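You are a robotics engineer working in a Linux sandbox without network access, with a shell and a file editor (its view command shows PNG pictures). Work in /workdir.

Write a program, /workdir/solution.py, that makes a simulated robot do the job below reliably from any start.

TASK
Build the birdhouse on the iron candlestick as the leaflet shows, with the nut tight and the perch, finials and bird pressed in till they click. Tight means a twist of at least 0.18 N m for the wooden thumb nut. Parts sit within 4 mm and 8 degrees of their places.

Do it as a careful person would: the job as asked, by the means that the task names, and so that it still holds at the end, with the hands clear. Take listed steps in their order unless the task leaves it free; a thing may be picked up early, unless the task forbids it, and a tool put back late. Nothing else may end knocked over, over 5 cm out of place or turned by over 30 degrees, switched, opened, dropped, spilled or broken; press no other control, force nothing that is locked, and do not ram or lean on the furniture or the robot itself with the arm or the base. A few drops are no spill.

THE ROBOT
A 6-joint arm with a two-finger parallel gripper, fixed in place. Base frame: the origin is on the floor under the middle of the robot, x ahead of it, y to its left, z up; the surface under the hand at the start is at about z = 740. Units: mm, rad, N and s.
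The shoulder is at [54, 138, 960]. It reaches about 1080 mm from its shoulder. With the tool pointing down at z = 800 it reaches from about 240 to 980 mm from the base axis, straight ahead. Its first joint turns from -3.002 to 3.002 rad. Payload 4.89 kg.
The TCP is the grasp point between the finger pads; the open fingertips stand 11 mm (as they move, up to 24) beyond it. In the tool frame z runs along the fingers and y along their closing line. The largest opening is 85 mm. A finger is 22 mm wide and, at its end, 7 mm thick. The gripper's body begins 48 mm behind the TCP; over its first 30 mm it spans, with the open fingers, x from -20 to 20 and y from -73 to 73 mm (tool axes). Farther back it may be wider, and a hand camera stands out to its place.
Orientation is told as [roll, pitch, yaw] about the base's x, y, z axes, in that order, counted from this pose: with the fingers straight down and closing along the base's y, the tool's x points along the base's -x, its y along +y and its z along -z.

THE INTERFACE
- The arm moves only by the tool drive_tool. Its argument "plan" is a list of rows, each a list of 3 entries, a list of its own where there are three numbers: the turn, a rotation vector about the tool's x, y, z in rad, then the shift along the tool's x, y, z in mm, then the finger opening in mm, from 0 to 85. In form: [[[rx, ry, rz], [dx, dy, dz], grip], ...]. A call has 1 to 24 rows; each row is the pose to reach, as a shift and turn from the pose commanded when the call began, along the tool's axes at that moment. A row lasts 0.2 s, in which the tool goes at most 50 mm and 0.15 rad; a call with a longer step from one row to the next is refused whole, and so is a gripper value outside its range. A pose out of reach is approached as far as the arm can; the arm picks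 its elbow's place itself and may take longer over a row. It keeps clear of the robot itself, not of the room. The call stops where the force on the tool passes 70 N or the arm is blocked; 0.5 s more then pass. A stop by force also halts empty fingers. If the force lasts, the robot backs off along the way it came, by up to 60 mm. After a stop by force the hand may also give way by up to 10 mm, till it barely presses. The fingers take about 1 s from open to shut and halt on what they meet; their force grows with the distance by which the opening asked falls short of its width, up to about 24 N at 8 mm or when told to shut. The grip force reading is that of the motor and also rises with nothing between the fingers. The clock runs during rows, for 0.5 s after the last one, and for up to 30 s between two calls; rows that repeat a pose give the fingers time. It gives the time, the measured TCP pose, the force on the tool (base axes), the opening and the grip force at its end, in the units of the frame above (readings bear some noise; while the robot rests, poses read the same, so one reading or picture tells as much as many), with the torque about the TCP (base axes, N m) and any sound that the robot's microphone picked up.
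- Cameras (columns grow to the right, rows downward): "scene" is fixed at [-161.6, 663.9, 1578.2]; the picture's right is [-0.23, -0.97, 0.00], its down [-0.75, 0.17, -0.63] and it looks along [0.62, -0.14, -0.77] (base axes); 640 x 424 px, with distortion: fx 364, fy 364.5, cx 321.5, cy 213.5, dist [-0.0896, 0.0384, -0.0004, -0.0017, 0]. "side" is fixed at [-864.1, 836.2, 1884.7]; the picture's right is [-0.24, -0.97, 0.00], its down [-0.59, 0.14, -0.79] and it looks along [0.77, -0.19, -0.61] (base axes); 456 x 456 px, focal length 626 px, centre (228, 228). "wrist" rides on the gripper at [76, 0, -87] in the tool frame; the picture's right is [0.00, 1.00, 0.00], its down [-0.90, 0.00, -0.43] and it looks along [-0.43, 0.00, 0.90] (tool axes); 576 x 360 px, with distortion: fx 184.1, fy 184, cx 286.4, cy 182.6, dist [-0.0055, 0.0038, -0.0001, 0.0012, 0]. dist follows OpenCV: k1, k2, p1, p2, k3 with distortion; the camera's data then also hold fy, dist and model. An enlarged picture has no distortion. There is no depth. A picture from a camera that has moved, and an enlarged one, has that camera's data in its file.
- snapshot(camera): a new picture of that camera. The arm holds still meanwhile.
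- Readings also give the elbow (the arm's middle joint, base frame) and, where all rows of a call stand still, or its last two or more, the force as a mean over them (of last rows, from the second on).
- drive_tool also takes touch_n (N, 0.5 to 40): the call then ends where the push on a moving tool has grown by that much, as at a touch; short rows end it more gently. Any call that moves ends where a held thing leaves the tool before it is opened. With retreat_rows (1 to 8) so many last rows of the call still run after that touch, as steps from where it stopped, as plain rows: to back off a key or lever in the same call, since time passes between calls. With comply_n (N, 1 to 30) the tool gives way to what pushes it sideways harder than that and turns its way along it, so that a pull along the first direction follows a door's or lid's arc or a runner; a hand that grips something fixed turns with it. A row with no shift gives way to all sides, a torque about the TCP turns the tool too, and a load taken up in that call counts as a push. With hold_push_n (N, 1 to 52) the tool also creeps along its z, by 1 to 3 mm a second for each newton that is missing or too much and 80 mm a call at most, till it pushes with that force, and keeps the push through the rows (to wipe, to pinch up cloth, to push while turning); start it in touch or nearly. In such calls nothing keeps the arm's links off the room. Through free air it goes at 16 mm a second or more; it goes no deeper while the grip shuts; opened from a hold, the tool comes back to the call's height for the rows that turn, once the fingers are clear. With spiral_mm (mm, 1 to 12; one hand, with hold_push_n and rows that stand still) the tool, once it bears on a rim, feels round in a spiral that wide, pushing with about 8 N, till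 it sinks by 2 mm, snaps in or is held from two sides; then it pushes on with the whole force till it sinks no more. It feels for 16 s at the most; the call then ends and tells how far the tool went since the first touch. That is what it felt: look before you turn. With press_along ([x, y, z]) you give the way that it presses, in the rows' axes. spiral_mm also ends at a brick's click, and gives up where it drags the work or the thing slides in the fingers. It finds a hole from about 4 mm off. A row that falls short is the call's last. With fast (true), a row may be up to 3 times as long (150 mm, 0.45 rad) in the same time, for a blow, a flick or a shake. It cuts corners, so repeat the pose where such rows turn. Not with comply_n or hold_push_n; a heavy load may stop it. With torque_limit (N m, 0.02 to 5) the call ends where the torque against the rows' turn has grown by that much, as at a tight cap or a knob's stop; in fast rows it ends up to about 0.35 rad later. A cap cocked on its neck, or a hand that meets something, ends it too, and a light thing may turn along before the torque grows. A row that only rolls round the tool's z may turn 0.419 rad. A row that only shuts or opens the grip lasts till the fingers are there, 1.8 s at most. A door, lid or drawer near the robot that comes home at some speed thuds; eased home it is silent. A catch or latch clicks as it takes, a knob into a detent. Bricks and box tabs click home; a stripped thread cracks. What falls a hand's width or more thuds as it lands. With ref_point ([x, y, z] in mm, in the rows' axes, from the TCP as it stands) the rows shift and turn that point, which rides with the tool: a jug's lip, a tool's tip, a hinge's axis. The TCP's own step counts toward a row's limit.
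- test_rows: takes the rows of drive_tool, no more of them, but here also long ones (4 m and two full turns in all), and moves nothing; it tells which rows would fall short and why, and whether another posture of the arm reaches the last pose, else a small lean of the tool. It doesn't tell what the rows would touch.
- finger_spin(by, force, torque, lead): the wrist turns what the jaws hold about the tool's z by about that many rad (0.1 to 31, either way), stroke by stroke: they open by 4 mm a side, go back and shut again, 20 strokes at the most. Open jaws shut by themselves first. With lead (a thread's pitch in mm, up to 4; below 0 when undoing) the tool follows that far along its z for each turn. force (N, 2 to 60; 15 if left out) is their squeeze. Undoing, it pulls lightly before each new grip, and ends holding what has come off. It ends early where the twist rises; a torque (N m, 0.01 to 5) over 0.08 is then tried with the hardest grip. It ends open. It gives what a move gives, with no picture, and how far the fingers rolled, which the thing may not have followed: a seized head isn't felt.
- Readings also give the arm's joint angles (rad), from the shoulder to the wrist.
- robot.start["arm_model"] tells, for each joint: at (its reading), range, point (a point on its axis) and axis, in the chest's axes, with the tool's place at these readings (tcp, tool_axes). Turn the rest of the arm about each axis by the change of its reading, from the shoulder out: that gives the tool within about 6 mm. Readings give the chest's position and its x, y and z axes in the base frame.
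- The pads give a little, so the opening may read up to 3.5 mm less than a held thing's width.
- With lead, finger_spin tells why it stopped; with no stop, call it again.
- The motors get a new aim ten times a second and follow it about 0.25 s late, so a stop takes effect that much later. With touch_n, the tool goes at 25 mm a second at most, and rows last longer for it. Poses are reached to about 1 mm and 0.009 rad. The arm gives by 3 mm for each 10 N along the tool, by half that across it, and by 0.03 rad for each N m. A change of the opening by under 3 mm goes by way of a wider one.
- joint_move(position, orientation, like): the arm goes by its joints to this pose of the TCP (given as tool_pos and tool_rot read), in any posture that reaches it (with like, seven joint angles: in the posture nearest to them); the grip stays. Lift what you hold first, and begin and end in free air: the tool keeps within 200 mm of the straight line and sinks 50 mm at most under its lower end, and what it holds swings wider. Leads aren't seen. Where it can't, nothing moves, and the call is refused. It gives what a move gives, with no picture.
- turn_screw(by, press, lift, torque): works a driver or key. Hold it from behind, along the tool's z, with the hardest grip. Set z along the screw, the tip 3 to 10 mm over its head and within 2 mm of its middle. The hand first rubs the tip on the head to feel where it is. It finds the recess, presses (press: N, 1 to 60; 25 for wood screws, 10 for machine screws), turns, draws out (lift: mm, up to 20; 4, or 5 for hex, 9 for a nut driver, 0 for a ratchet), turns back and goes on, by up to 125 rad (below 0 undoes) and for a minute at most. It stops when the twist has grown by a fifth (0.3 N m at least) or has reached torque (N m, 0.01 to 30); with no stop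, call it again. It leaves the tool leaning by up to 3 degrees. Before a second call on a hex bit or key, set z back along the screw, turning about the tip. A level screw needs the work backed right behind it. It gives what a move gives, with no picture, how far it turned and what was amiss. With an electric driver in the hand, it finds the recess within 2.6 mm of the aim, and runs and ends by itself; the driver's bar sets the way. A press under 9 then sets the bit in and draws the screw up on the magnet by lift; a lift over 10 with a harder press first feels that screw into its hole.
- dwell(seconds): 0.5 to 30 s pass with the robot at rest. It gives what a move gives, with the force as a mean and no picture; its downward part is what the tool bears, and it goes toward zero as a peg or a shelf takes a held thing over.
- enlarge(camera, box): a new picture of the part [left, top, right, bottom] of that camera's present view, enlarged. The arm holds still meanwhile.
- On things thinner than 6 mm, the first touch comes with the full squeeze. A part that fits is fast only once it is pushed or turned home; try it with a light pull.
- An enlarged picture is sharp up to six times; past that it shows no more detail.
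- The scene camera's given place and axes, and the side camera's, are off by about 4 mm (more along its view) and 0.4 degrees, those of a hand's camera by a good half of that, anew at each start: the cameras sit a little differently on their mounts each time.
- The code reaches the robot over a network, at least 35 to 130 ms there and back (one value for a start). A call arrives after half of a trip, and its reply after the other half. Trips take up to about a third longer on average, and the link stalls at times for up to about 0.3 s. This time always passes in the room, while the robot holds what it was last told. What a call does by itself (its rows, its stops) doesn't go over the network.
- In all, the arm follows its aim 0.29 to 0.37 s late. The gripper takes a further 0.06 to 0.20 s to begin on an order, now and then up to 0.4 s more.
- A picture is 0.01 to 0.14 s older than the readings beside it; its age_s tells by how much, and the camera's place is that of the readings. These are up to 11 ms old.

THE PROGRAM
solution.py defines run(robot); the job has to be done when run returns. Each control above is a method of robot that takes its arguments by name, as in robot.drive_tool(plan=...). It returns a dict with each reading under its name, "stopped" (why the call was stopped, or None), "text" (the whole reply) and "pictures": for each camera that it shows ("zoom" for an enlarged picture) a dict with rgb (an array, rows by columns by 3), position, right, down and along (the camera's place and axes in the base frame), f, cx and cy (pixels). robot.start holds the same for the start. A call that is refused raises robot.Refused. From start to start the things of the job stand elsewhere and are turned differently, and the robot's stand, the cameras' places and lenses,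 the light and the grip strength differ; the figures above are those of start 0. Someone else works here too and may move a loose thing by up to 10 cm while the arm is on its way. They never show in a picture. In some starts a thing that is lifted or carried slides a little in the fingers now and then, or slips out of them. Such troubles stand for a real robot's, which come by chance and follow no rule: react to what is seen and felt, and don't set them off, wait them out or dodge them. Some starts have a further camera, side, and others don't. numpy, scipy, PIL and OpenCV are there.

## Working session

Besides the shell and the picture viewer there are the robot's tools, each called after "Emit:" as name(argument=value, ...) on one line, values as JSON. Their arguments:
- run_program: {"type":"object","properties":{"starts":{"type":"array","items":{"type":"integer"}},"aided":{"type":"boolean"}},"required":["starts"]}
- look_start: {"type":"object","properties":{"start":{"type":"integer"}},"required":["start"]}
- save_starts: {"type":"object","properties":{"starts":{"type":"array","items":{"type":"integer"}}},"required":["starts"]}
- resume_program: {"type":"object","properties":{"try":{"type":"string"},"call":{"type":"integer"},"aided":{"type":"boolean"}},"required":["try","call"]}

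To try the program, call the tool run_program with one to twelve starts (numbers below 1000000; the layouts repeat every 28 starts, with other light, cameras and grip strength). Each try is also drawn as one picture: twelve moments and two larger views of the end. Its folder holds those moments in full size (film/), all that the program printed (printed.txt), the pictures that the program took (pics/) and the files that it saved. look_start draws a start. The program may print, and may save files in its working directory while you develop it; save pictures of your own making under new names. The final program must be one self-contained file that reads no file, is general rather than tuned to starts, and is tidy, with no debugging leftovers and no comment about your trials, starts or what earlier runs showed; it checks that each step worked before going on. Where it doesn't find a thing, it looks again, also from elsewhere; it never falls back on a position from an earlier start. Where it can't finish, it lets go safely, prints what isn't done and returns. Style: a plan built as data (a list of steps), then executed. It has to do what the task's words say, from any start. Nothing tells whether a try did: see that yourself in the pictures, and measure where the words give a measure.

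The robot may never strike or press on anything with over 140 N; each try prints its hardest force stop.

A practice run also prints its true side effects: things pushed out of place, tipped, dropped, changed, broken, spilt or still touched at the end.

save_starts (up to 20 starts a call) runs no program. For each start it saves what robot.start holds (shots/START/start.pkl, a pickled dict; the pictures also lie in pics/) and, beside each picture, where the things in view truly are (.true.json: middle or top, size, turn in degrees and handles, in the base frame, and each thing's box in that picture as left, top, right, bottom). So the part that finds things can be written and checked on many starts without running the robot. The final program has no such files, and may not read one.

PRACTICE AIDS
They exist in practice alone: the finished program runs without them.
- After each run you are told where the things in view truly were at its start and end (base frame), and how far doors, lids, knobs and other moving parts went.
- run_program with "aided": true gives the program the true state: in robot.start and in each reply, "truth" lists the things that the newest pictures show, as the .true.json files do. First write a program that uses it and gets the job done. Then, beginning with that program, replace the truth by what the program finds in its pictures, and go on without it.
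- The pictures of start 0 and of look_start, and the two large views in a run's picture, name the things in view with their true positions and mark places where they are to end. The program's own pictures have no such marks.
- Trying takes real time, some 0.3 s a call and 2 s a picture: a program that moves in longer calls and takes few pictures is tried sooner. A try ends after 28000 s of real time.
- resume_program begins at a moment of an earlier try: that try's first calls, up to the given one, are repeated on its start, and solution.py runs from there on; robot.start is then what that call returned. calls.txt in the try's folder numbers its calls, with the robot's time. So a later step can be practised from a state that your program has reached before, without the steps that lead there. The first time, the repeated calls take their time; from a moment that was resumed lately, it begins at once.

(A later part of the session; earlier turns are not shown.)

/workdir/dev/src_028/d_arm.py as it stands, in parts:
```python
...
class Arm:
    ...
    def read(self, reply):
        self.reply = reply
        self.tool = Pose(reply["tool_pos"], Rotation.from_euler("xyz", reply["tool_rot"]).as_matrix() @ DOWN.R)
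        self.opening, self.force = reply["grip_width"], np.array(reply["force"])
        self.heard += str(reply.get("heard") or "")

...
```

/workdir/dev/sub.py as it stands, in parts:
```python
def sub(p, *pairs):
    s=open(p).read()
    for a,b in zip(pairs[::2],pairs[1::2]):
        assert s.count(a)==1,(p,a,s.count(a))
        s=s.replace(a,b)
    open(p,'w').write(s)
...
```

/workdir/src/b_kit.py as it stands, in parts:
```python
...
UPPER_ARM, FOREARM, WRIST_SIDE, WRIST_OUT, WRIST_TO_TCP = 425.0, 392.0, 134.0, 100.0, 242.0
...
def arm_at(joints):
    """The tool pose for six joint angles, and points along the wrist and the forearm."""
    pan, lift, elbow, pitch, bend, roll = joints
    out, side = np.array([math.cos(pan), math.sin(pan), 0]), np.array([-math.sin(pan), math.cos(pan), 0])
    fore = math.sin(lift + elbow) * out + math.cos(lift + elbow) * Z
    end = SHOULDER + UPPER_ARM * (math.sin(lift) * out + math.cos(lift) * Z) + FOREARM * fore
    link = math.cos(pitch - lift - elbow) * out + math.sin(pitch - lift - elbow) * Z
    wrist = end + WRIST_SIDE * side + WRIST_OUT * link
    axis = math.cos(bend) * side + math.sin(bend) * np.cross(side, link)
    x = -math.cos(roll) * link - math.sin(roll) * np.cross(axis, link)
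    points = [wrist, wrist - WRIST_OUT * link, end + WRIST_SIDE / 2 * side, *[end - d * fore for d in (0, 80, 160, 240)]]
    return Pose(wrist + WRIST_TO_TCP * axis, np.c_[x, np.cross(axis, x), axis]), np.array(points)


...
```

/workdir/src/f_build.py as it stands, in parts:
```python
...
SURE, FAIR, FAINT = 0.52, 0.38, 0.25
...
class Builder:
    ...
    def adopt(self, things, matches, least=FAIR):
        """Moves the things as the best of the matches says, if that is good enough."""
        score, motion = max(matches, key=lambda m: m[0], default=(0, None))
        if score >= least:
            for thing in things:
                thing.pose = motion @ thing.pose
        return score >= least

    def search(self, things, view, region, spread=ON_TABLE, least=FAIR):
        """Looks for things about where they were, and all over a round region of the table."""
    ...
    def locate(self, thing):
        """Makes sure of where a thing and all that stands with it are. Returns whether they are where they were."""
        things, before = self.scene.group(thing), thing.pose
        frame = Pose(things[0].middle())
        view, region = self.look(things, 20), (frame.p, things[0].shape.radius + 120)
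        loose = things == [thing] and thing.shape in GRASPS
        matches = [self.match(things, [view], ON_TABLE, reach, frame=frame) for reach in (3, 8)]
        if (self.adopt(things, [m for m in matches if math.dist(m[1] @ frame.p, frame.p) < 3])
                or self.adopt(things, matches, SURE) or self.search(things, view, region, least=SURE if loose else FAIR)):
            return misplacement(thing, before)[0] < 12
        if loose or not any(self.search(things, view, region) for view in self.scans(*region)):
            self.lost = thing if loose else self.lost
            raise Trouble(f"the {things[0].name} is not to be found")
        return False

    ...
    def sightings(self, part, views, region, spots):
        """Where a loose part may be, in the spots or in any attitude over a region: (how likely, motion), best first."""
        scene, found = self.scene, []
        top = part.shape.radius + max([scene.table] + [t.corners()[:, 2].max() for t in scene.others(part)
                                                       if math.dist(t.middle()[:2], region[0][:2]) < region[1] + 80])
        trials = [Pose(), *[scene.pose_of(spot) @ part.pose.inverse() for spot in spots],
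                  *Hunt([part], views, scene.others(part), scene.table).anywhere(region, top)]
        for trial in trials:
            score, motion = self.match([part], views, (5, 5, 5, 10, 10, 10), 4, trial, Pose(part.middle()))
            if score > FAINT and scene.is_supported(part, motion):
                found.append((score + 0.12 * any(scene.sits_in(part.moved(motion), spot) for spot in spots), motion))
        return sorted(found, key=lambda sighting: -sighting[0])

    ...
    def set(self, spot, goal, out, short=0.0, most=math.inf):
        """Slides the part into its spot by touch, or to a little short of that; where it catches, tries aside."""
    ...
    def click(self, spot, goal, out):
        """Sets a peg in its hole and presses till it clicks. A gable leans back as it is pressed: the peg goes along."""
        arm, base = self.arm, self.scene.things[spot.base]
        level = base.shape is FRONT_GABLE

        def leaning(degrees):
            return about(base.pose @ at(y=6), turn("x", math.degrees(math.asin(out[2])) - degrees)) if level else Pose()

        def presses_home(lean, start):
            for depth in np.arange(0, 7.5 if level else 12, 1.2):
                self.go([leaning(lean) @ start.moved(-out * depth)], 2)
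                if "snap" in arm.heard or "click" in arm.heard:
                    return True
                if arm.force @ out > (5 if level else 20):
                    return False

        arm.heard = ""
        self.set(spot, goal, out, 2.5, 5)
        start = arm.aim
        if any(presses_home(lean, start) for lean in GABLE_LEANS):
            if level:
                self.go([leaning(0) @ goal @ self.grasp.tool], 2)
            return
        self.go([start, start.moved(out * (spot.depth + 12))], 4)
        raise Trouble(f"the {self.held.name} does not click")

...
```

```bash
cd /workdir; cat src/c_vision.py
```

```text
# ---------------------------------------------------------------- seeing

# log(red / green), log(blue / green) and log brightness: of the table's wood, and of each colour against the wood.
WOOD = (0.27, -0.39, 4.6)
TONES = {"green": (-0.39, 0.05, 0.0), "black": (-0.16, 0.27, -0.8), "brown": (0.07, 0.05, -0.35),
         "grey": (-0.23, 0.32, -0.1), "red": (0.73, 0.19, -0.6), "white": (-0.15, 0.21, 0.25),
         "pine": (0.02, -0.03, 0.1), "blue": (-0.6, 0.65, 0.05), "wood": (0, 0, 0)}


class View:
    """An undistorted picture with its camera's pose, and the hand as it stood."""

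    def __init__(self, rgb, focal, centre, camera, hand):
        self.rgb, self.focal, self.centre, self.camera, self.hand = rgb, focal, np.array(centre), camera, hand

    def smooth(self):
        return cv2.GaussianBlur(self.rgb.astype(np.float32), (0, 0), 0.7)

    def pixels(self, local):
        return local[..., :2] / np.maximum(local[..., 2:], 1) * self.focal + self.centre

    def project(self, points):
        return self.pixels(self.camera.inverse() @ points)

    def contains(self, pixels):
        return ((pixels > 2) & (pixels < np.array(self.rgb.shape[1::-1]) - 3)).all(-1)

    def in_sight(self, points, others, owner=None):
        """Which points lie in the picture with nothing before them but the thing that they belong to."""
        local = self.camera.inverse() @ points
        seen = self.contains(self.pixels(local)) & (local[:, 2] > 20)
        for other in (self.hand, *others):
            if other.name != owner:
                back, margin = other.pose.inverse(), 1 if other is self.hand and owner != "fingers" else -0.8
                seen[seen] = ~other.shape.hides(back @ points[seen], back @ self.camera.p, margin)
        return seen

    def shown(self, thing, others):
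        """The edge points of a thing that are in sight."""
        index = thing.shape.outline(thing.pose.inverse() @ self.camera.p)
        return index[self.in_sight(thing.pose @ thing.shape.points[index], others, thing.name)]

    def tones(self):
        red, green, blue = np.moveaxis(np.log(self.smooth + 6), 2, 0)
        tones = np.stack([red - green, blue - green, (red + green + blue) / 3], axis=2)
        some = tones[::4, ::4]
        wooden = (abs(some - WOOD) < (0.15, 0.2, 0.8)).all(2)
        off_middle = np.linalg.norm(np.argwhere(wooden) - np.array(wooden.shape) / 2, axis=1)
        wood = some[wooden][np.argsort(off_middle)[:wooden.size // 8]]
        return tones - np.float32(np.median(wood, axis=0) if len(wood) > wooden.size // 12 else WOOD)

    def likeness(self, colour, known=()):
        """How well each pixel fits a colour, from 0 to 1; 0 where a known thing accounts for that colour."""
        tone = np.float32(TONES[colour])
        doubt = np.float32([0.06 + 0.2 * np.hypot(*tone[:2])] * 2 + [0.4])
        likeness = np.exp(-(((self.tones - tone) / doubt) ** 2).sum(2) / 2)
        if colour == "white":
            likeness[self.smooth.min(2) > 225] = 1
        for thing in (t for t in known if t.shape.colour == colour):
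            for solid in thing.shape.solids:
                grown = solid + np.sign(solid - solid.mean(0)) * (6 if thing.shape is LEAFLET else 0)
                likeness[self.patch(self.camera.inverse() @ thing.pose @ grown)] = 0
        return likeness

    def coloured(self, things, others):
        """How well the picture shows the colours of the things where they are thought to be."""
        values = []
        for thing in (t for t in things if t.shape.colour):
            points = thing.pose @ thing.shape.inner
            points = points[self.in_sight(points, [*things, *others], thing.name)]
            values += list(lookup(self.likeness(thing.shape.colour), self.project(points)))
        return np.mean(np.minimum(1, 4 * np.array(values))) if values else 0.8

    def edge_maps(self):
        """For each of eight directions, how clearly an edge runs that way through each pixel."""
        fine = self.smooth - cv2.GaussianBlur(self.smooth, (0, 0), 2.5)
        dx, dy = (cv2.Sobel(fine, -1, *order, scale=0.25) for order in ((1, 0), (0, 1)))
        xx, yy, xy = (dx * dx).sum(2), (dy * dy).sum(2), (dx * dy).sum(2)
        strength, across = (xx + yy) / (xx + yy + 50), np.arctan2(2 * xy, xx - yy) / 2
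        return [strength * np.sin(across - k * math.pi / 8) ** 12 for k in range(8)]

    def patch(self, local):
        """The rows and columns of the pixels that a convex solid covers; its corners are in the camera's frame."""
        mask = np.zeros(self.rgb.shape[:2], np.uint8)
        front, back = local[local[:, 2] > 10], local[local[:, 2] <= 10, None]
        if len(front):
            cuts = front + (back - front) * ((front[:, 2:] - 10) / (front[:, 2:] - back[..., 2:]))
            cv2.fillConvexPoly(mask, cv2.convexHull(np.int32(self.pixels(np.vstack([front, *cuts])).round())), 1)
        return np.nonzero(mask)

    def depth_map(self, things):
        """How far from the camera's plane the nearest of the things lies at each pixel."""
        depth = np.full(self.rgb.shape[:2], 1e4, np.float32)
        for thing in things:
            placed = self.camera.inverse() @ thing.pose
            for solid, planes in zip(thing.shape.solids, thing.shape.planes):
                rows, columns = self.patch(placed @ solid)
                normals = planes[:, :3] @ placed.R.T
                offsets = planes[:, 3] - normals @ placed.p
                rays = np.c_[(np.c_[columns, rows] - self.centre) / self.focal, np.ones(len(rows))]
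                entry = offsets[offsets > 0] / np.maximum(1e-3, -rays @ normals[offsets > 0].T)
                depth[rows, columns] = np.minimum(depth[rows, columns], entry.max(1, initial=0))
        return depth


def lookup(image, pixels, *layer):
    """The values of an image at the nearest pixels, 0 outside it."""
    column, row = np.moveaxis(np.rint(pixels).astype(int), -1, 0)
    inside = (column >= 0) & (row >= 0) & (column < image.shape[-1]) & (row < image.shape[-2])
    return image[(*layer, row * inside, column * inside)] * inside


def layer_of(directions):
    """Which of the edge maps answers to each direction in the picture."""
    return np.rint(np.arctan2(directions[..., 1], directions[..., 0]) * 8 / np.pi).astype(int) % 8


def sample(image, pixels):
    pixels = pixels.astype(np.float32)
    return cv2.remap(image, pixels[..., 0], pixels[..., 1], cv2.INTER_LINEAR, borderMode=cv2.BORDER_REPLICATE)


class Slack:
    """A small motion that is sought. The spread is the doubt about it, along and about the axes of a frame."""

    def __init__(self, spread):
        self.pose, self.stiffness = Pose(), np.r_[spread[:3], np.radians(spread[3:])] ** -2.0


class Edges:
    """The edge points of some things that show in a view, paired with edges of the picture.

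    The things move by each of the slacks in turn: {slack: the frame that it is given in}.
    """

    def __init__(self, view, things, others, slacks):
        picks = [(thing, view.shown(thing, [*others, *things])) for thing in things]
        self.view, self.slacks = view, slacks
        self.points = np.concatenate([t.pose @ t.shape.points[i] for t, i in picks])
        self.tangent = np.concatenate([t.shape.tangent[i] @ t.pose.R.T for t, i in picks])
        self.length = np.concatenate([t.shape.weight[i] for t, i in picks])

    def to_camera(self):
        motion = self.view.camera.inverse()
        for slack, frame in reversed(self.slacks.items()):
            motion = motion @ about(frame, slack.pose)
        return motion

    def pair(self, reach):
        """Finds the likeliest edge of the picture across each point, within about reach."""
        view, to_camera = self.view, self.to_camera()
        local = to_camera @ self.points
        pixels, self.scale = view.pixels(local), view.focal / local[:, 2]
        along = view.pixels(local + self.tangent @ to_camera.R.T) - pixels
        size = np.linalg.norm(along, axis=1) + 1e-9
        along /= size[:, None]
        self.normal = along[:, ::-1] * [-1, 1]
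        self.expected = self.length * np.minimum(1, size / self.scale)
        span = int(max(3, reach * np.median(self.scale))) + 2
        steps = np.arange(-span, span + 1)
        grid = pixels[:, None] + steps[None, :, None] * self.normal[:, None]
        profile = sum(sample(view.smooth, grid + k * along[:, None]) for k in (-2, 0, 2)) / 3
        slope = np.linalg.norm(profile[:, 2:] - profile[:, :-2], axis=2)
        before, middle, after = slope[:, :-2], slope[:, 1:-1], slope[:, 2:]
        strength = middle * ((middle >= before) & (middle > after))
        offset = steps[2:-2] + np.clip((before - after) / np.minimum(before - 2 * middle + after, -1e-6), -1, 1) / 2
        merit = strength ** 2.5 / (strength ** 2 + 64) * np.exp(-2 * (offset / span) ** 2)
        best = np.arange(len(merit)), merit.argmax(1)
        self.found = pixels + offset[best][:, None] * self.normal
        self.weight = self.expected * strength[best] ** 2 / (strength[best] ** 2 + 25)

    def misfit(self):
        """How far each point lies from its edge in pixels, and how that changes with the slacks."""
        local = self.to_camera() @ self.points
        error = ((self.view.pixels(local) - self.found) * self.normal).sum(1)
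        pull = np.c_[self.normal, -(self.normal * local[:, :2]).sum(1) / local[:, 2]] * self.scale[:, None]
        frames = [frame.inverse() @ self.view.camera for frame in self.slacks.values()]
        return error, np.hstack([np.c_[pull @ f.R.T, np.cross(f @ local, pull @ f.R.T)] for f in frames])

    def borne_out(self):
        """The share of the edges that the picture confirms, the rarer direction counting as much as the other."""
        near = abs(self.misfit()[0]) < np.maximum(1, 0.5 * self.scale)
        found, expected = (np.linalg.det(self.normal.T * w @ self.normal) for w in (self.weight * near, self.expected))
        return math.sqrt(max(0, found) / (expected + 1e-6))


def adjust(sights, reach):
    """Takes up the slacks of some edges till they lie on those of the pictures. Returns the share borne out."""
    sights = [edges for edges in sights if len(edges.points) > 5]
    if not sights:
        return 0.0
    slacks = list(dict.fromkeys(slack for edges in sights for slack in edges.slacks))
    columns = [np.concatenate([6 * slacks.index(slack) + np.arange(6) for slack in e.slacks]) for e in sights]
    stiffness = np.concatenate([slack.stiffness for slack in slacks])
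    x = np.zeros(len(stiffness))
    for width in [*np.geomspace(reach, 0.7, 3 + round(2.5 * math.log(reach / 0.7))), 0.7]:
        for edges in sights:
            edges.pair(width)
        for _ in range(3):
            matrix, vector = np.diag(stiffness), -stiffness * x
            for edges, index in zip(sights, columns):
                error, jacobian = edges.misfit()
                soft = np.maximum(0.6, width * edges.scale / 4)
                weighted = jacobian.T * (edges.weight / (1 + (error / soft) ** 2) ** 2 / (2 * soft) ** 2)
                matrix[np.ix_(index, index)] += weighted @ jacobian
                vector[index] -= weighted @ error
            x += np.linalg.solve(matrix, vector)
            for slack, taken in zip(slacks, x.reshape(-1, 6)):
                slack.pose = twist(taken)
    return np.average([edges.borne_out() for edges in sights], weights=[len(edges.points) for edges in sights])


ON_TABLE = (20, 20, 0.3, 0.1, 0.1, 10)
ROUGHLY_ON_TABLE = (20, 20, 3, 0.5, 0.5, 10)
WRIST_SEAT = (3, 3, 3, 0.3, 0.3, 0.3)
FIXED_SEAT = (4, 4, 6, 0.5, 0.5, 0.5)


def fit(things, views, others, frame, spread, reach):
    """Moves things as one body till their edges lie on those in the views. Returns the motion and how well they do."""
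    slack = Slack(spread)
    quality = adjust([Edges(view, things, others, {slack: frame}) for view in views], reach)
    return about(frame, slack.pose), quality


class Clues:
    """What a view shows of some things that are sought, once the known things are accounted for."""

    def __init__(self, view, sought, known, table):
        self.view, self.depth = view, view.depth_map([view.hand, *known])
        self.scale = view.focal / (view.camera.p[2] - table)
        self.colours = {t.shape.colour: view.likeness(t.shape.colour, known) for t in sought if t.shape.colour}
        unexplained = np.ones_like(self.depth)
        for thing in known:
            for point in thing.pose @ thing.shape.points[view.shown(thing, known)]:
                cv2.circle(unexplained, np.int32(view.project(point).round()), 2, 0, -1)
        unexplained *= cv2.erode(self.depth, np.ones((7, 7))) > 140
        blots = [np.ones((2 * round(reach * max(1, self.scale)) + 1,) * 2) for reach in (1, 2, 5)]
        edges = np.array([sum(cv2.dilate(m * unexplained, blot) for blot in blots) / 3 for m in view.edge_maps])
        self.edges = edges - 0.6 * edges.mean(0)

    def place(self, points):
        """The pixels of points, and which of them are in sight."""
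        local = self.view.camera.inverse() @ points
        pixels = self.view.pixels(local)
        return pixels, local[..., 2] < lookup(self.depth, pixels) + 2


def buried(points, things, table):
    """Which points lie well inside one of the things or under the table's top."""
    inside = points[..., 2] < table - 2
    for thing in things:
        local = thing.pose.inverse() @ points
        near = ((local > thing.shape.low) & (local < thing.shape.high)).all(-1)
        inside[near] |= thing.shape.depths(local[near]) < -2
    return inside


class Hunt:
    """Looks for things that move as one body, by how well the colours and edges of some views suit them.

    A trial is a row of six: where the anchor, a point inside the largest thing, goes, and the turn about it.
    """

    def __init__(self, things, views, known, table):
        self.clues, self.known, self.table = [Clues(view, things, known, table) for view in views], known, table
        self.random, self.painted = np.random.default_rng(0), [t for t in things if t.shape.colour]
        key = self.key = max(self.painted, key=lambda t: t.shape.radius)
        self.anchor = key.pose @ min(key.shape.inner, key=lambda point: math.dist(point, key.shape.middle))
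        self.step = np.clip(key.shape.radius / 8, 4, 16)
        edges = np.concatenate([np.c_[t.pose @ t.shape.points - self.anchor, t.shape.tangent @ t.pose.R.T,
                                      t.shape.left @ t.pose.R.T, t.shape.right @ t.pose.R.T, t.shape.sharp]
                                for t in things])
        share = np.concatenate([t.shape.weight * (1 if t.shape.colour else 0.3) for t in things])
        self.edges = np.split(self.random.choice(edges, 400, p=share / share.sum()), [3, 6, 9, 12], 1)

    def rate(self, trials, with_edges):
        spin, spots = Rotation.from_rotvec(-trials[:, 3:]).as_matrix(), trials[:, None, :3]
        inner = {thing: spots + (thing.pose @ thing.shape.inner - self.anchor) @ spin for thing in self.painted}
        colour, edge = np.zeros((2, 2, len(trials)))
        for clues, thing in itertools.product(self.clues, self.painted):
            pixels, seen = clues.place(inner[thing])
            colour += (lookup(clues.colours[thing.shape.colour], pixels) * seen).sum(1), seen.sum(1) + 10
        score = colour[0] / colour[1] * (buried(inner[self.key][:, :20], self.known, self.table).mean(1) < 0.33)
        if not with_edges:
            return score
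        points, tangent, left, right = (vectors @ spin for vectors in self.edges[:4])
        points += spots
        for clues in self.clues:
            a, b = (np.einsum("ijk,ijk->ij", clues.view.camera.p - points, side) > 0 for side in (left, right))
            pixels, seen = clues.place(points)
            seen &= (a != b) | ((self.edges[4].T > 0) & a & b)
            layer = layer_of(clues.view.project(points + tangent) - pixels)
            edge += (lookup(clues.edges, pixels, layer) * seen).sum(1), seen.sum(1) + 10
        return np.sqrt(score) * edge[0] / edge[1]

    def best(self, trials, count, apart=0.0, with_edges=True):
        """The best trials, so many steps apart."""
        scores = [self.rate(chunk, with_edges) for chunk in np.array_split(trials, 1 + len(trials) // 500)]
        trials, chosen = trials[np.argsort(-np.concatenate(scores))], []
        turns = Rotation.from_rotvec(trials[:, 3:]).as_quat()
        while apart and len(trials) and len(chosen) < count:
            chosen.append(trials[0])
            keep = ((abs(trials - trials[0])[:, :3].max(1) > apart * self.step)
                    | (abs(turns @ turns[0]) < math.cos(math.radians(apart * 5))))
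            trials, turns = trials[keep], turns[keep]
        return np.array(chosen or trials[:count])

    def improve(self, trials, freedom, scatters, count):
        """Scatters the best trials again and again, along and about the axes that are free."""
        for scatter in scatters:
            trials = self.best(trials, 60, 1 + 2 * scatter)
            more = np.tile(trials, (30, 1))
            noise = self.random.normal(0, scatter, more.shape) * freedom * np.repeat([self.step, 0.17], 3)
            turns = Rotation.from_rotvec(noise[:, 3:]) * Rotation.from_rotvec(more[:, 3:])
            trials = np.r_[trials, np.c_[more[:, :3] + noise[:, :3], turns.as_rotvec()]]
        return self.best(trials, count, 2)

    def motions(self, trials):
        return [twist(trial) @ Pose(-self.anchor) for trial in trials]

    def among(self, motions):
        """The likeliest of some motions."""
        return self.motions(self.best(np.array([np.r_[m @ self.anchor, m.rotvec()] for m in motions]), 16, 0.6))

    @staticmethod
    def grid(region, heights, step):
        middle, radius = region
        steps = np.arange(-radius, radius, step)
        points = np.stack(np.meshgrid(steps, steps, heights), axis=-1).reshape(-1, 3)
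        return points[np.hypot(*points.T[:2]) < radius] + [middle[0], middle[1], 0]

    def on_table(self, region):
        """The likeliest motions that slide and turn the things over a round region of the table: (middle, radius)."""
        clues, spots = self.clues[0], self.grid(region, self.anchor[2:], self.step)
        colour, size = clues.colours[self.key.shape.colour], (round(4 * self.key.shape.radius * clues.scale),) * 2
        contrast = (colour - cv2.blur(colour, size)) * (cv2.blur(clues.view.likeness("wood"), size) > 0.05)
        pixels, seen = clues.place(spots)
        merit = seen * lookup(contrast, pixels)
        spots = spots[np.argsort(-merit)[:min(1500, (merit > 0.15).sum())]]
        if not len(spots):
            return []
        turned = [np.c_[spots, np.tile(yaw * Z, (len(spots), 1))] for yaw in np.radians(range(0, 360, 10))]
        trials = np.concatenate([self.best(group, 800, with_edges=False) for group in turned])
        return self.motions(self.improve(trials, (1, 1, 0, 0, 0, 1), (0.7, 0.4, 0.2), 10))

    def anywhere(self, region, top):
        """The likeliest motions that leave a single part in any attitude over a round region, up to a height."""
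        shape, step, random, count = self.key.shape, self.step, self.random, 5000
        spots = self.grid(region, np.arange(self.table + 3, top, 1.5 * step), 1.5 * step)
        spots, trials = spots[~buried(spots, self.known, self.table)], []
        merit = np.zeros(len(spots))
        for clues in self.clues:
            width = shape.radius * clues.scale
            clue = (cv2.GaussianBlur(clues.colours[shape.colour], (0, 0), width / 6)
                    * cv2.GaussianBlur(clues.edges.max(0), (0, 0), width / 3))
            pixels, seen = clues.place(spots)
            merit += np.log(np.where(seen, lookup(clue, pixels) + 0.01, 0.04))
        spots, own = spots[np.argsort(-merit)[:5000]], Rotation.from_matrix(self.key.pose.R)
        lying = Rotation.from_matrix([rest.R for rest in rests(shape)]) * own.inv()
        while len(spots) and len(trials) < 6:
            near = np.linalg.norm(spots - spots[0], axis=1) < shape.radius
            yaws = Rotation.from_rotvec(random.uniform(0, 2 * np.pi, (count, 1)) * Z)
            turns = np.r_[(yaws * lying[random.integers(len(lying), size=count)]).as_rotvec(),
                          Rotation.from_quat(random.normal(size=(count, 4))).as_rotvec()]
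            places = random.choice(spots[near][:40], 2 * count) + random.normal(0, step / 2, (2 * count, 3))
            trials.append(self.best(np.c_[places, turns], 2000, with_edges=False))
            spots = spots[~near]
        flips = own * Rotation.from_euler("xy", list(itertools.product((0, 180), range(0, 360, 15))), True) * own.inv()
        trials = [np.c_[np.tile(trial[:3], (len(flips), 1)), (Rotation.from_rotvec(trial[3:]) * flips).as_rotvec()]
                  for trial in self.improve(np.concatenate(trials), 1, (1, 0.7, 0.5), 12)]
        return self.motions(self.improve(np.concatenate(trials), 1, (0.8, 0.6, 0.4, 0.3, 0.2), 30))


def calibrate(groups, views, finger_view, fingers, far_views, reach):
    """Makes the things on the table, the views of the hand's camera and the far views of the fixed one agree.

    Corrects them all, and returns the correction to the seat of the hand's camera.
    """
    mount, fixed = Slack(WRIST_SEAT), Slack(FIXED_SEAT)
    table = Slack((0.01, 0.01, 3, 0.001, 0.001, 0.001))
    cameras = {view: {mount: view.camera, Slack((0.2, 0.2, 0.2, 0.03, 0.03, 0.03)): view.camera}
               for view in (*views, finger_view)} | {view: {fixed: view.camera} for view in far_views}
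    places = [{Slack((10, 10, 0.1, 0.05, 0.05, 3)): group[0].pose, table: Pose()} for group in groups]
    kit = [thing for group in groups for thing in group]
    adjust([Edges(finger_view, [fingers], [], cameras[finger_view]),
            *[Edges(view, group, kit, place | cameras[view]) for view in (*views, *far_views)
              for group, place in zip(groups, places)]], reach)
    for group, place in zip(groups, places):
        for thing, (slack, frame) in itertools.product(group, place.items()):
            thing.pose = about(frame, slack.pose) @ thing.pose
    for view in cameras:
        view.camera = view.camera @ (fixed if view in far_views else mount).pose.inverse()
    return mount.pose.inverse()


def take_aim(view, things):
    """Corrects the pose of the fixed camera's view, by things whose places are known. Returns how well they fit."""
    edges, random, trials = Edges(view, things, [], {}), np.random.default_rng(0), np.zeros((1, 6))
    some = random.choice(len(edges.points), 500, p=edges.length / edges.length.sum())
    local = view.camera.inverse() @ edges.points[some]
    layer = layer_of(view.pixels(local + edges.tangent[some] @ view.camera.R) - view.pixels(local))
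    for scatter, blur, count in (1.3, 2, 30000), (0.4, 1.5, 6000), (0.2, 1, 6000), (0.1, 0.7, 6000):
        maps = np.array([cv2.GaussianBlur(edge_map, (0, 0), blur) for edge_map in view.edge_maps])
        noise = random.normal(0, scatter, (count, 6)) * Slack(FIXED_SEAT).stiffness ** -0.5
        trials = np.r_[trials, random.choice(trials, count) + noise]
        scores = [lookup(maps, view.pixels(local + x[..., :3] + np.cross(x[..., 3:], local)), layer).mean(1)
                  for x in np.array_split(trials[:, None], 50)]
        trials = trials[np.argsort(-np.concatenate(scores))[:40]]
    view.camera = view.camera @ twist(trials[0]).inverse()
    motion, quality = fit(things, [view], [], view.camera, FIXED_SEAT, 2)
    view.camera = motion.inverse() @ view.camera
    return quality
```

```bash
cd /workdir; cat src/d_arm.py; awk 'length > 120 {print FILENAME": "FNR": "length}' src/*.py; python3 -m pyflakes --version 2>&1 | head -1; nproc
```

```text
# ---------------------------------------------------------------- moving

class Arm:
    """The robot's controls, in poses of the base frame."""

    def __init__(self, robot):
        self.robot, self.mount, self.grip, self.heard = robot, CAMERA_MOUNT, 85.0, ""
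        self.read(robot.start)
        self.aim = self.tool
        scene = robot.start["pictures"]["scene"]
        axes = Rotation.from_matrix(np.c_[scene["right"], scene["down"], scene["along"]])
        self.fixed = Pose(scene["position"], axes.as_matrix())

    def read(self, reply):
        self.reply = reply
        self.tool = Pose(reply["tool_pos"], Rotation.from_euler("xyz", reply["tool_rot"]).as_matrix() @ DOWN.R)
        self.opening, self.force = reply["grip_width"], np.array(reply["force"])
        self.heard += str(reply.get("heard") or "")

    def follow(self, waypoints, stride=45.0, **options):
        """Goes straight from one pose to the next. Returns why it was stopped, if it was."""
        poses = [self.aim]
        for goal in waypoints:
            start = poses[-1]
            step = start.inverse() @ goal
            count = max(1, math.ceil(np.linalg.norm(step.p) / stride), math.ceil(step.angle() / min(7, stride / 4)))
            poses += [start.towards(goal, (k + 1) / count) for k in range(count)]
        poses = poses[1:]
        while poses:
            steps = [self.aim.inverse() @ pose for pose in poses[:24]]
            steps = list(itertools.takewhile(lambda s: s.angle() < 110, steps))
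            goal, poses = poses[len(steps) - 1], poses[len(steps):]
            plan = [[s.rotvec().tolist(), s.p.tolist(), self.grip] for s in steps]
            self.read(self.robot.drive_tool(plan=plan, **options))
            strayed = np.linalg.norm(self.tool.p - goal.p) > 5 or {"comply_n", "hold_push_n"} & set(options)
            self.aim = self.tool if strayed or self.reply["stopped"] else goal.towards(self.tool, 0.35)
            if self.reply["stopped"]:
                return self.reply["stopped"]
        return None

    def set_grip(self, opening):
        self.grip = float(opening)
        self.read(self.robot.drive_tool(plan=[[[0, 0, 0], [0, 0, 0], self.grip]]))

    def rest(self, seconds=0.5):
        self.read(self.robot.dwell(seconds=seconds))

    def spin(self, **how):
        self.read(self.robot.finger_spin(**how))
        self.aim, self.grip = self.tool, self.opening

    def camera(self, name, tool):
        return tool @ self.mount if name == "wrist" else self.fixed

    def preview(self, tool, camera="wrist"):
        """A view that tells what a camera would take in with the tool at a pose."""
        wide = self.robot.start["pictures"][camera]
        return View(wide["rgb"], wide["f"], (wide["cx"], wide["cy"]), self.camera(camera, tool),
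                    hand_at(tool, self.opening))

    def look(self, points, margin=12.0, camera="wrist"):
        """An enlarged picture that takes in the points."""
        wide = self.robot.start["pictures"][camera]
        size, (k1, k2) = np.array(wide["rgb"].shape[1::-1], float), wide.get("dist", (0, 0))[:2]
        local = self.camera(camera, self.tool).inverse() @ points
        depth = np.maximum(local[:, 2:], 30)
        rays = local[:, :2] / depth
        square = np.minimum(1, (rays ** 2).sum(1, keepdims=True))
        pixels = rays * (1 + k1 * square + k2 * square ** 2) * wide["f"] + [wide["cx"], wide["cy"]]
        low, high = (pixels - margin * wide["f"] / depth).min(0), (pixels + margin * wide["f"] / depth).max(0)
        half = size / 2 * np.clip(((high - low) / size).max(), 1 / 6, 1)
        centre = np.clip((low + high) / 2, half, size - half)
        return self.enlarge(np.r_[centre - half, centre + half], camera)

    def enlarge(self, corners, camera="wrist"):
        picture = self.robot.enlarge(camera=camera, box=[float(c) for c in corners])["pictures"]["zoom"]
        return View(picture["rgb"], picture["f"], (picture["cx"] - 0.5, picture["cy"] - 0.5),
                    self.camera(camera, self.tool), hand_at(self.tool, self.opening))

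    def fingers(self):
        return Thing("fingers", Shape(pads(self.opening)), self.tool)

    def panorama(self):
        """A sharp picture of all that the hand's camera sees before the fingers, put together from six."""
        wide = self.robot.start["pictures"]["wrist"]
        size = np.array(wide["rgb"].shape[1::-1]) // 3
        rgb, centre = np.zeros((6 * size[1] - 8, 9 * size[0] - 12, 3), np.uint8), 3 * np.array([wide["cx"], wide["cy"]]) - 8
        for corner in itertools.product(range(3), range(2)):
            tile = self.enlarge(np.r_[corner * size, corner * size + size])
            scale = 3 * wide["f"] / tile.focal
            cv2.warpAffine(tile.rgb, np.c_[np.eye(2) * scale, centre - scale * tile.centre], rgb.shape[1::-1], rgb,
                           cv2.INTER_LINEAR, cv2.BORDER_TRANSPARENT)
        return View(rgb, 3 * wide["f"], centre, tile.camera, tile.hand)


def viewpoint(point, distance, yaw, tilt=0.0, above=10.0, aside=0.0):
    """The tool pose that has a point at a distance from the camera, so far above and beside its axis."""
    attitude = turn("z", yaw) @ turn("y", tilt) @ DOWN
    return attitude.moved(point - attitude @ CAMERA_MOUNT @ turn("x", above) @ turn("y", aside) @ (Z * distance))


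def outward(point):
    return turn("z", polar(point)[1]) @ X


def drawn_in(tool):
    """The pose, moved towards the robot as far as the arm's reach demands."""
    while joints_for(tool)[1] < 4 and polar(tool.p)[0] > 400:
        tool = tool.moved(-2 * outward(tool.p))
    return tool


def rise(pose, height):
    path = []
    while pose.p[2] < height - 0.1:
        pose = drawn_in(pose.moved(Z * min(25, height - pose.p[2])))
        path.append(pose)
    return path


def swing(start, goal):
    """Poses from start to goal with the joints turning evenly, so that the wrist stays within its range."""
    a, b = joints_for(start)[0], joints_for(goal)[0]
    count = math.ceil(max(abs(b - a).max() / 0.11, np.linalg.norm(goal.p - start.p) / 40, 1))
    return [arm_at(a + (b - a) * k / count)[0] for k in range(1, count)] + [goal]


src/b_kit.py: 181: 121
src/d_arm.py: 87: 124
src/f_build.py: 169: 122
src/f_build.py: 185: 121
src/f_build.py: 475: 121
python3.13: No module named pyflakes
2
```

```bash
cd /workdir; cat > /tmp/ed.py <<'EOF'
exec(open('dev/sub.py').read())
sub('src/b_kit.py', '''    points = [wrist, wrist - WRIST_OUT * link, end + WRIST_SIDE / 2 * side, *[end - d * fore for d in (0, 80, 160, 240)]]
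''', '''    points = [wrist, wrist - WRIST_OUT * link, end + WRIST_SIDE / 2 * side, *[end - 80 * k * fore for k in range(4)]]
''')
sub('src/d_arm.py', '''        size = np.array(wide["rgb"].shape[1::-1]) // 3
        rgb, centre = np.zeros((6 * size[1] - 8, 9 * size[0] - 12, 3), np.uint8), 3 * np.array([wide["cx"], wide["cy"]]) - 8
''', '''        size, centre = np.array(wide["rgb"].shape[1::-1]) // 3, 3 * np.array([wide["cx"], wide["cy"]]) - 8
        rgb = np.zeros((6 * size[1] - 8, 9 * size[0] - 12, 3), np.uint8)
''')
sub('src/f_build.py', '''        if (self.adopt(things, [m for m in matches if math.dist(m[1] @ frame.p, frame.p) < 3])
                or self.adopt(things, matches, SURE) or self.search(things, view, region, least=SURE if loose else FAIR)):
''', '''        unmoved = [m for m in matches if math.dist(m[1] @ frame.p, frame.p) < 3]
        if (self.adopt(things, unmoved) or self.adopt(things, matches, SURE)
                or self.search(things, view, region, least=SURE if loose else FAIR)):
''', '''"""Where a loose part may be, in the spots or in any attitude over a region: (how likely, motion), best first."""''',
'''"""Where a loose part may be, in the spots or anyhow over a region: (how likely, motion), the best first."""''',
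'''"""Sets a peg in its hole and presses till it clicks. A gable leans back as it is pressed: the peg goes along."""''',
'''"""Sets a peg in its hole and presses till it clicks. Where a gable leans back, the peg goes along."""''')
EOF
python3 /tmp/ed.py; cat src/*.py > /tmp/all.py; awk 'length > 120 {print FILENAME": "FNR": "length}' /tmp/all.py
python3 - <<'EOF'
import ast, collections, re
src=open('/tmp/all.py').read(); t=ast.parse(src)
words=collections.Counter(re.findall(r'[A-Za-z_]\w*', re.sub(r'""".*?"""','',src,flags=re.S)))
defs=set()
for n in ast.walk(t):
    if isinstance(n,(ast.FunctionDef,ast.ClassDef)): defs.add(n.name)
    if isinstance(n,ast.Name) and isinstance(n.ctx,ast.Store): defs.add(n.id)
    if isinstance(n,ast.Attribute) and isinstance(n.ctx,ast.Store): defs.add(n.attr)
print([d for d in defs if words[d]==1])
# unused locals
for f in ast.walk(t):
    if isinstance(f,ast.FunctionDef):
        st={n.id for n in ast.walk(f) if isinstance(n,ast.Name) and isinstance(n.ctx,ast.Store)}|{a.arg for a in f.args.args}
        ld={n.id for n in ast.walk(f) if isinstance(n,ast.Name) and isinstance(n.ctx,ast.Load)}
        u=st-ld-{'_','self'}
        if u: print(f.name,u)
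EOF
./mk.sh; cp -r src dev/src_029
```

```text
['run', '__matmul__']
```

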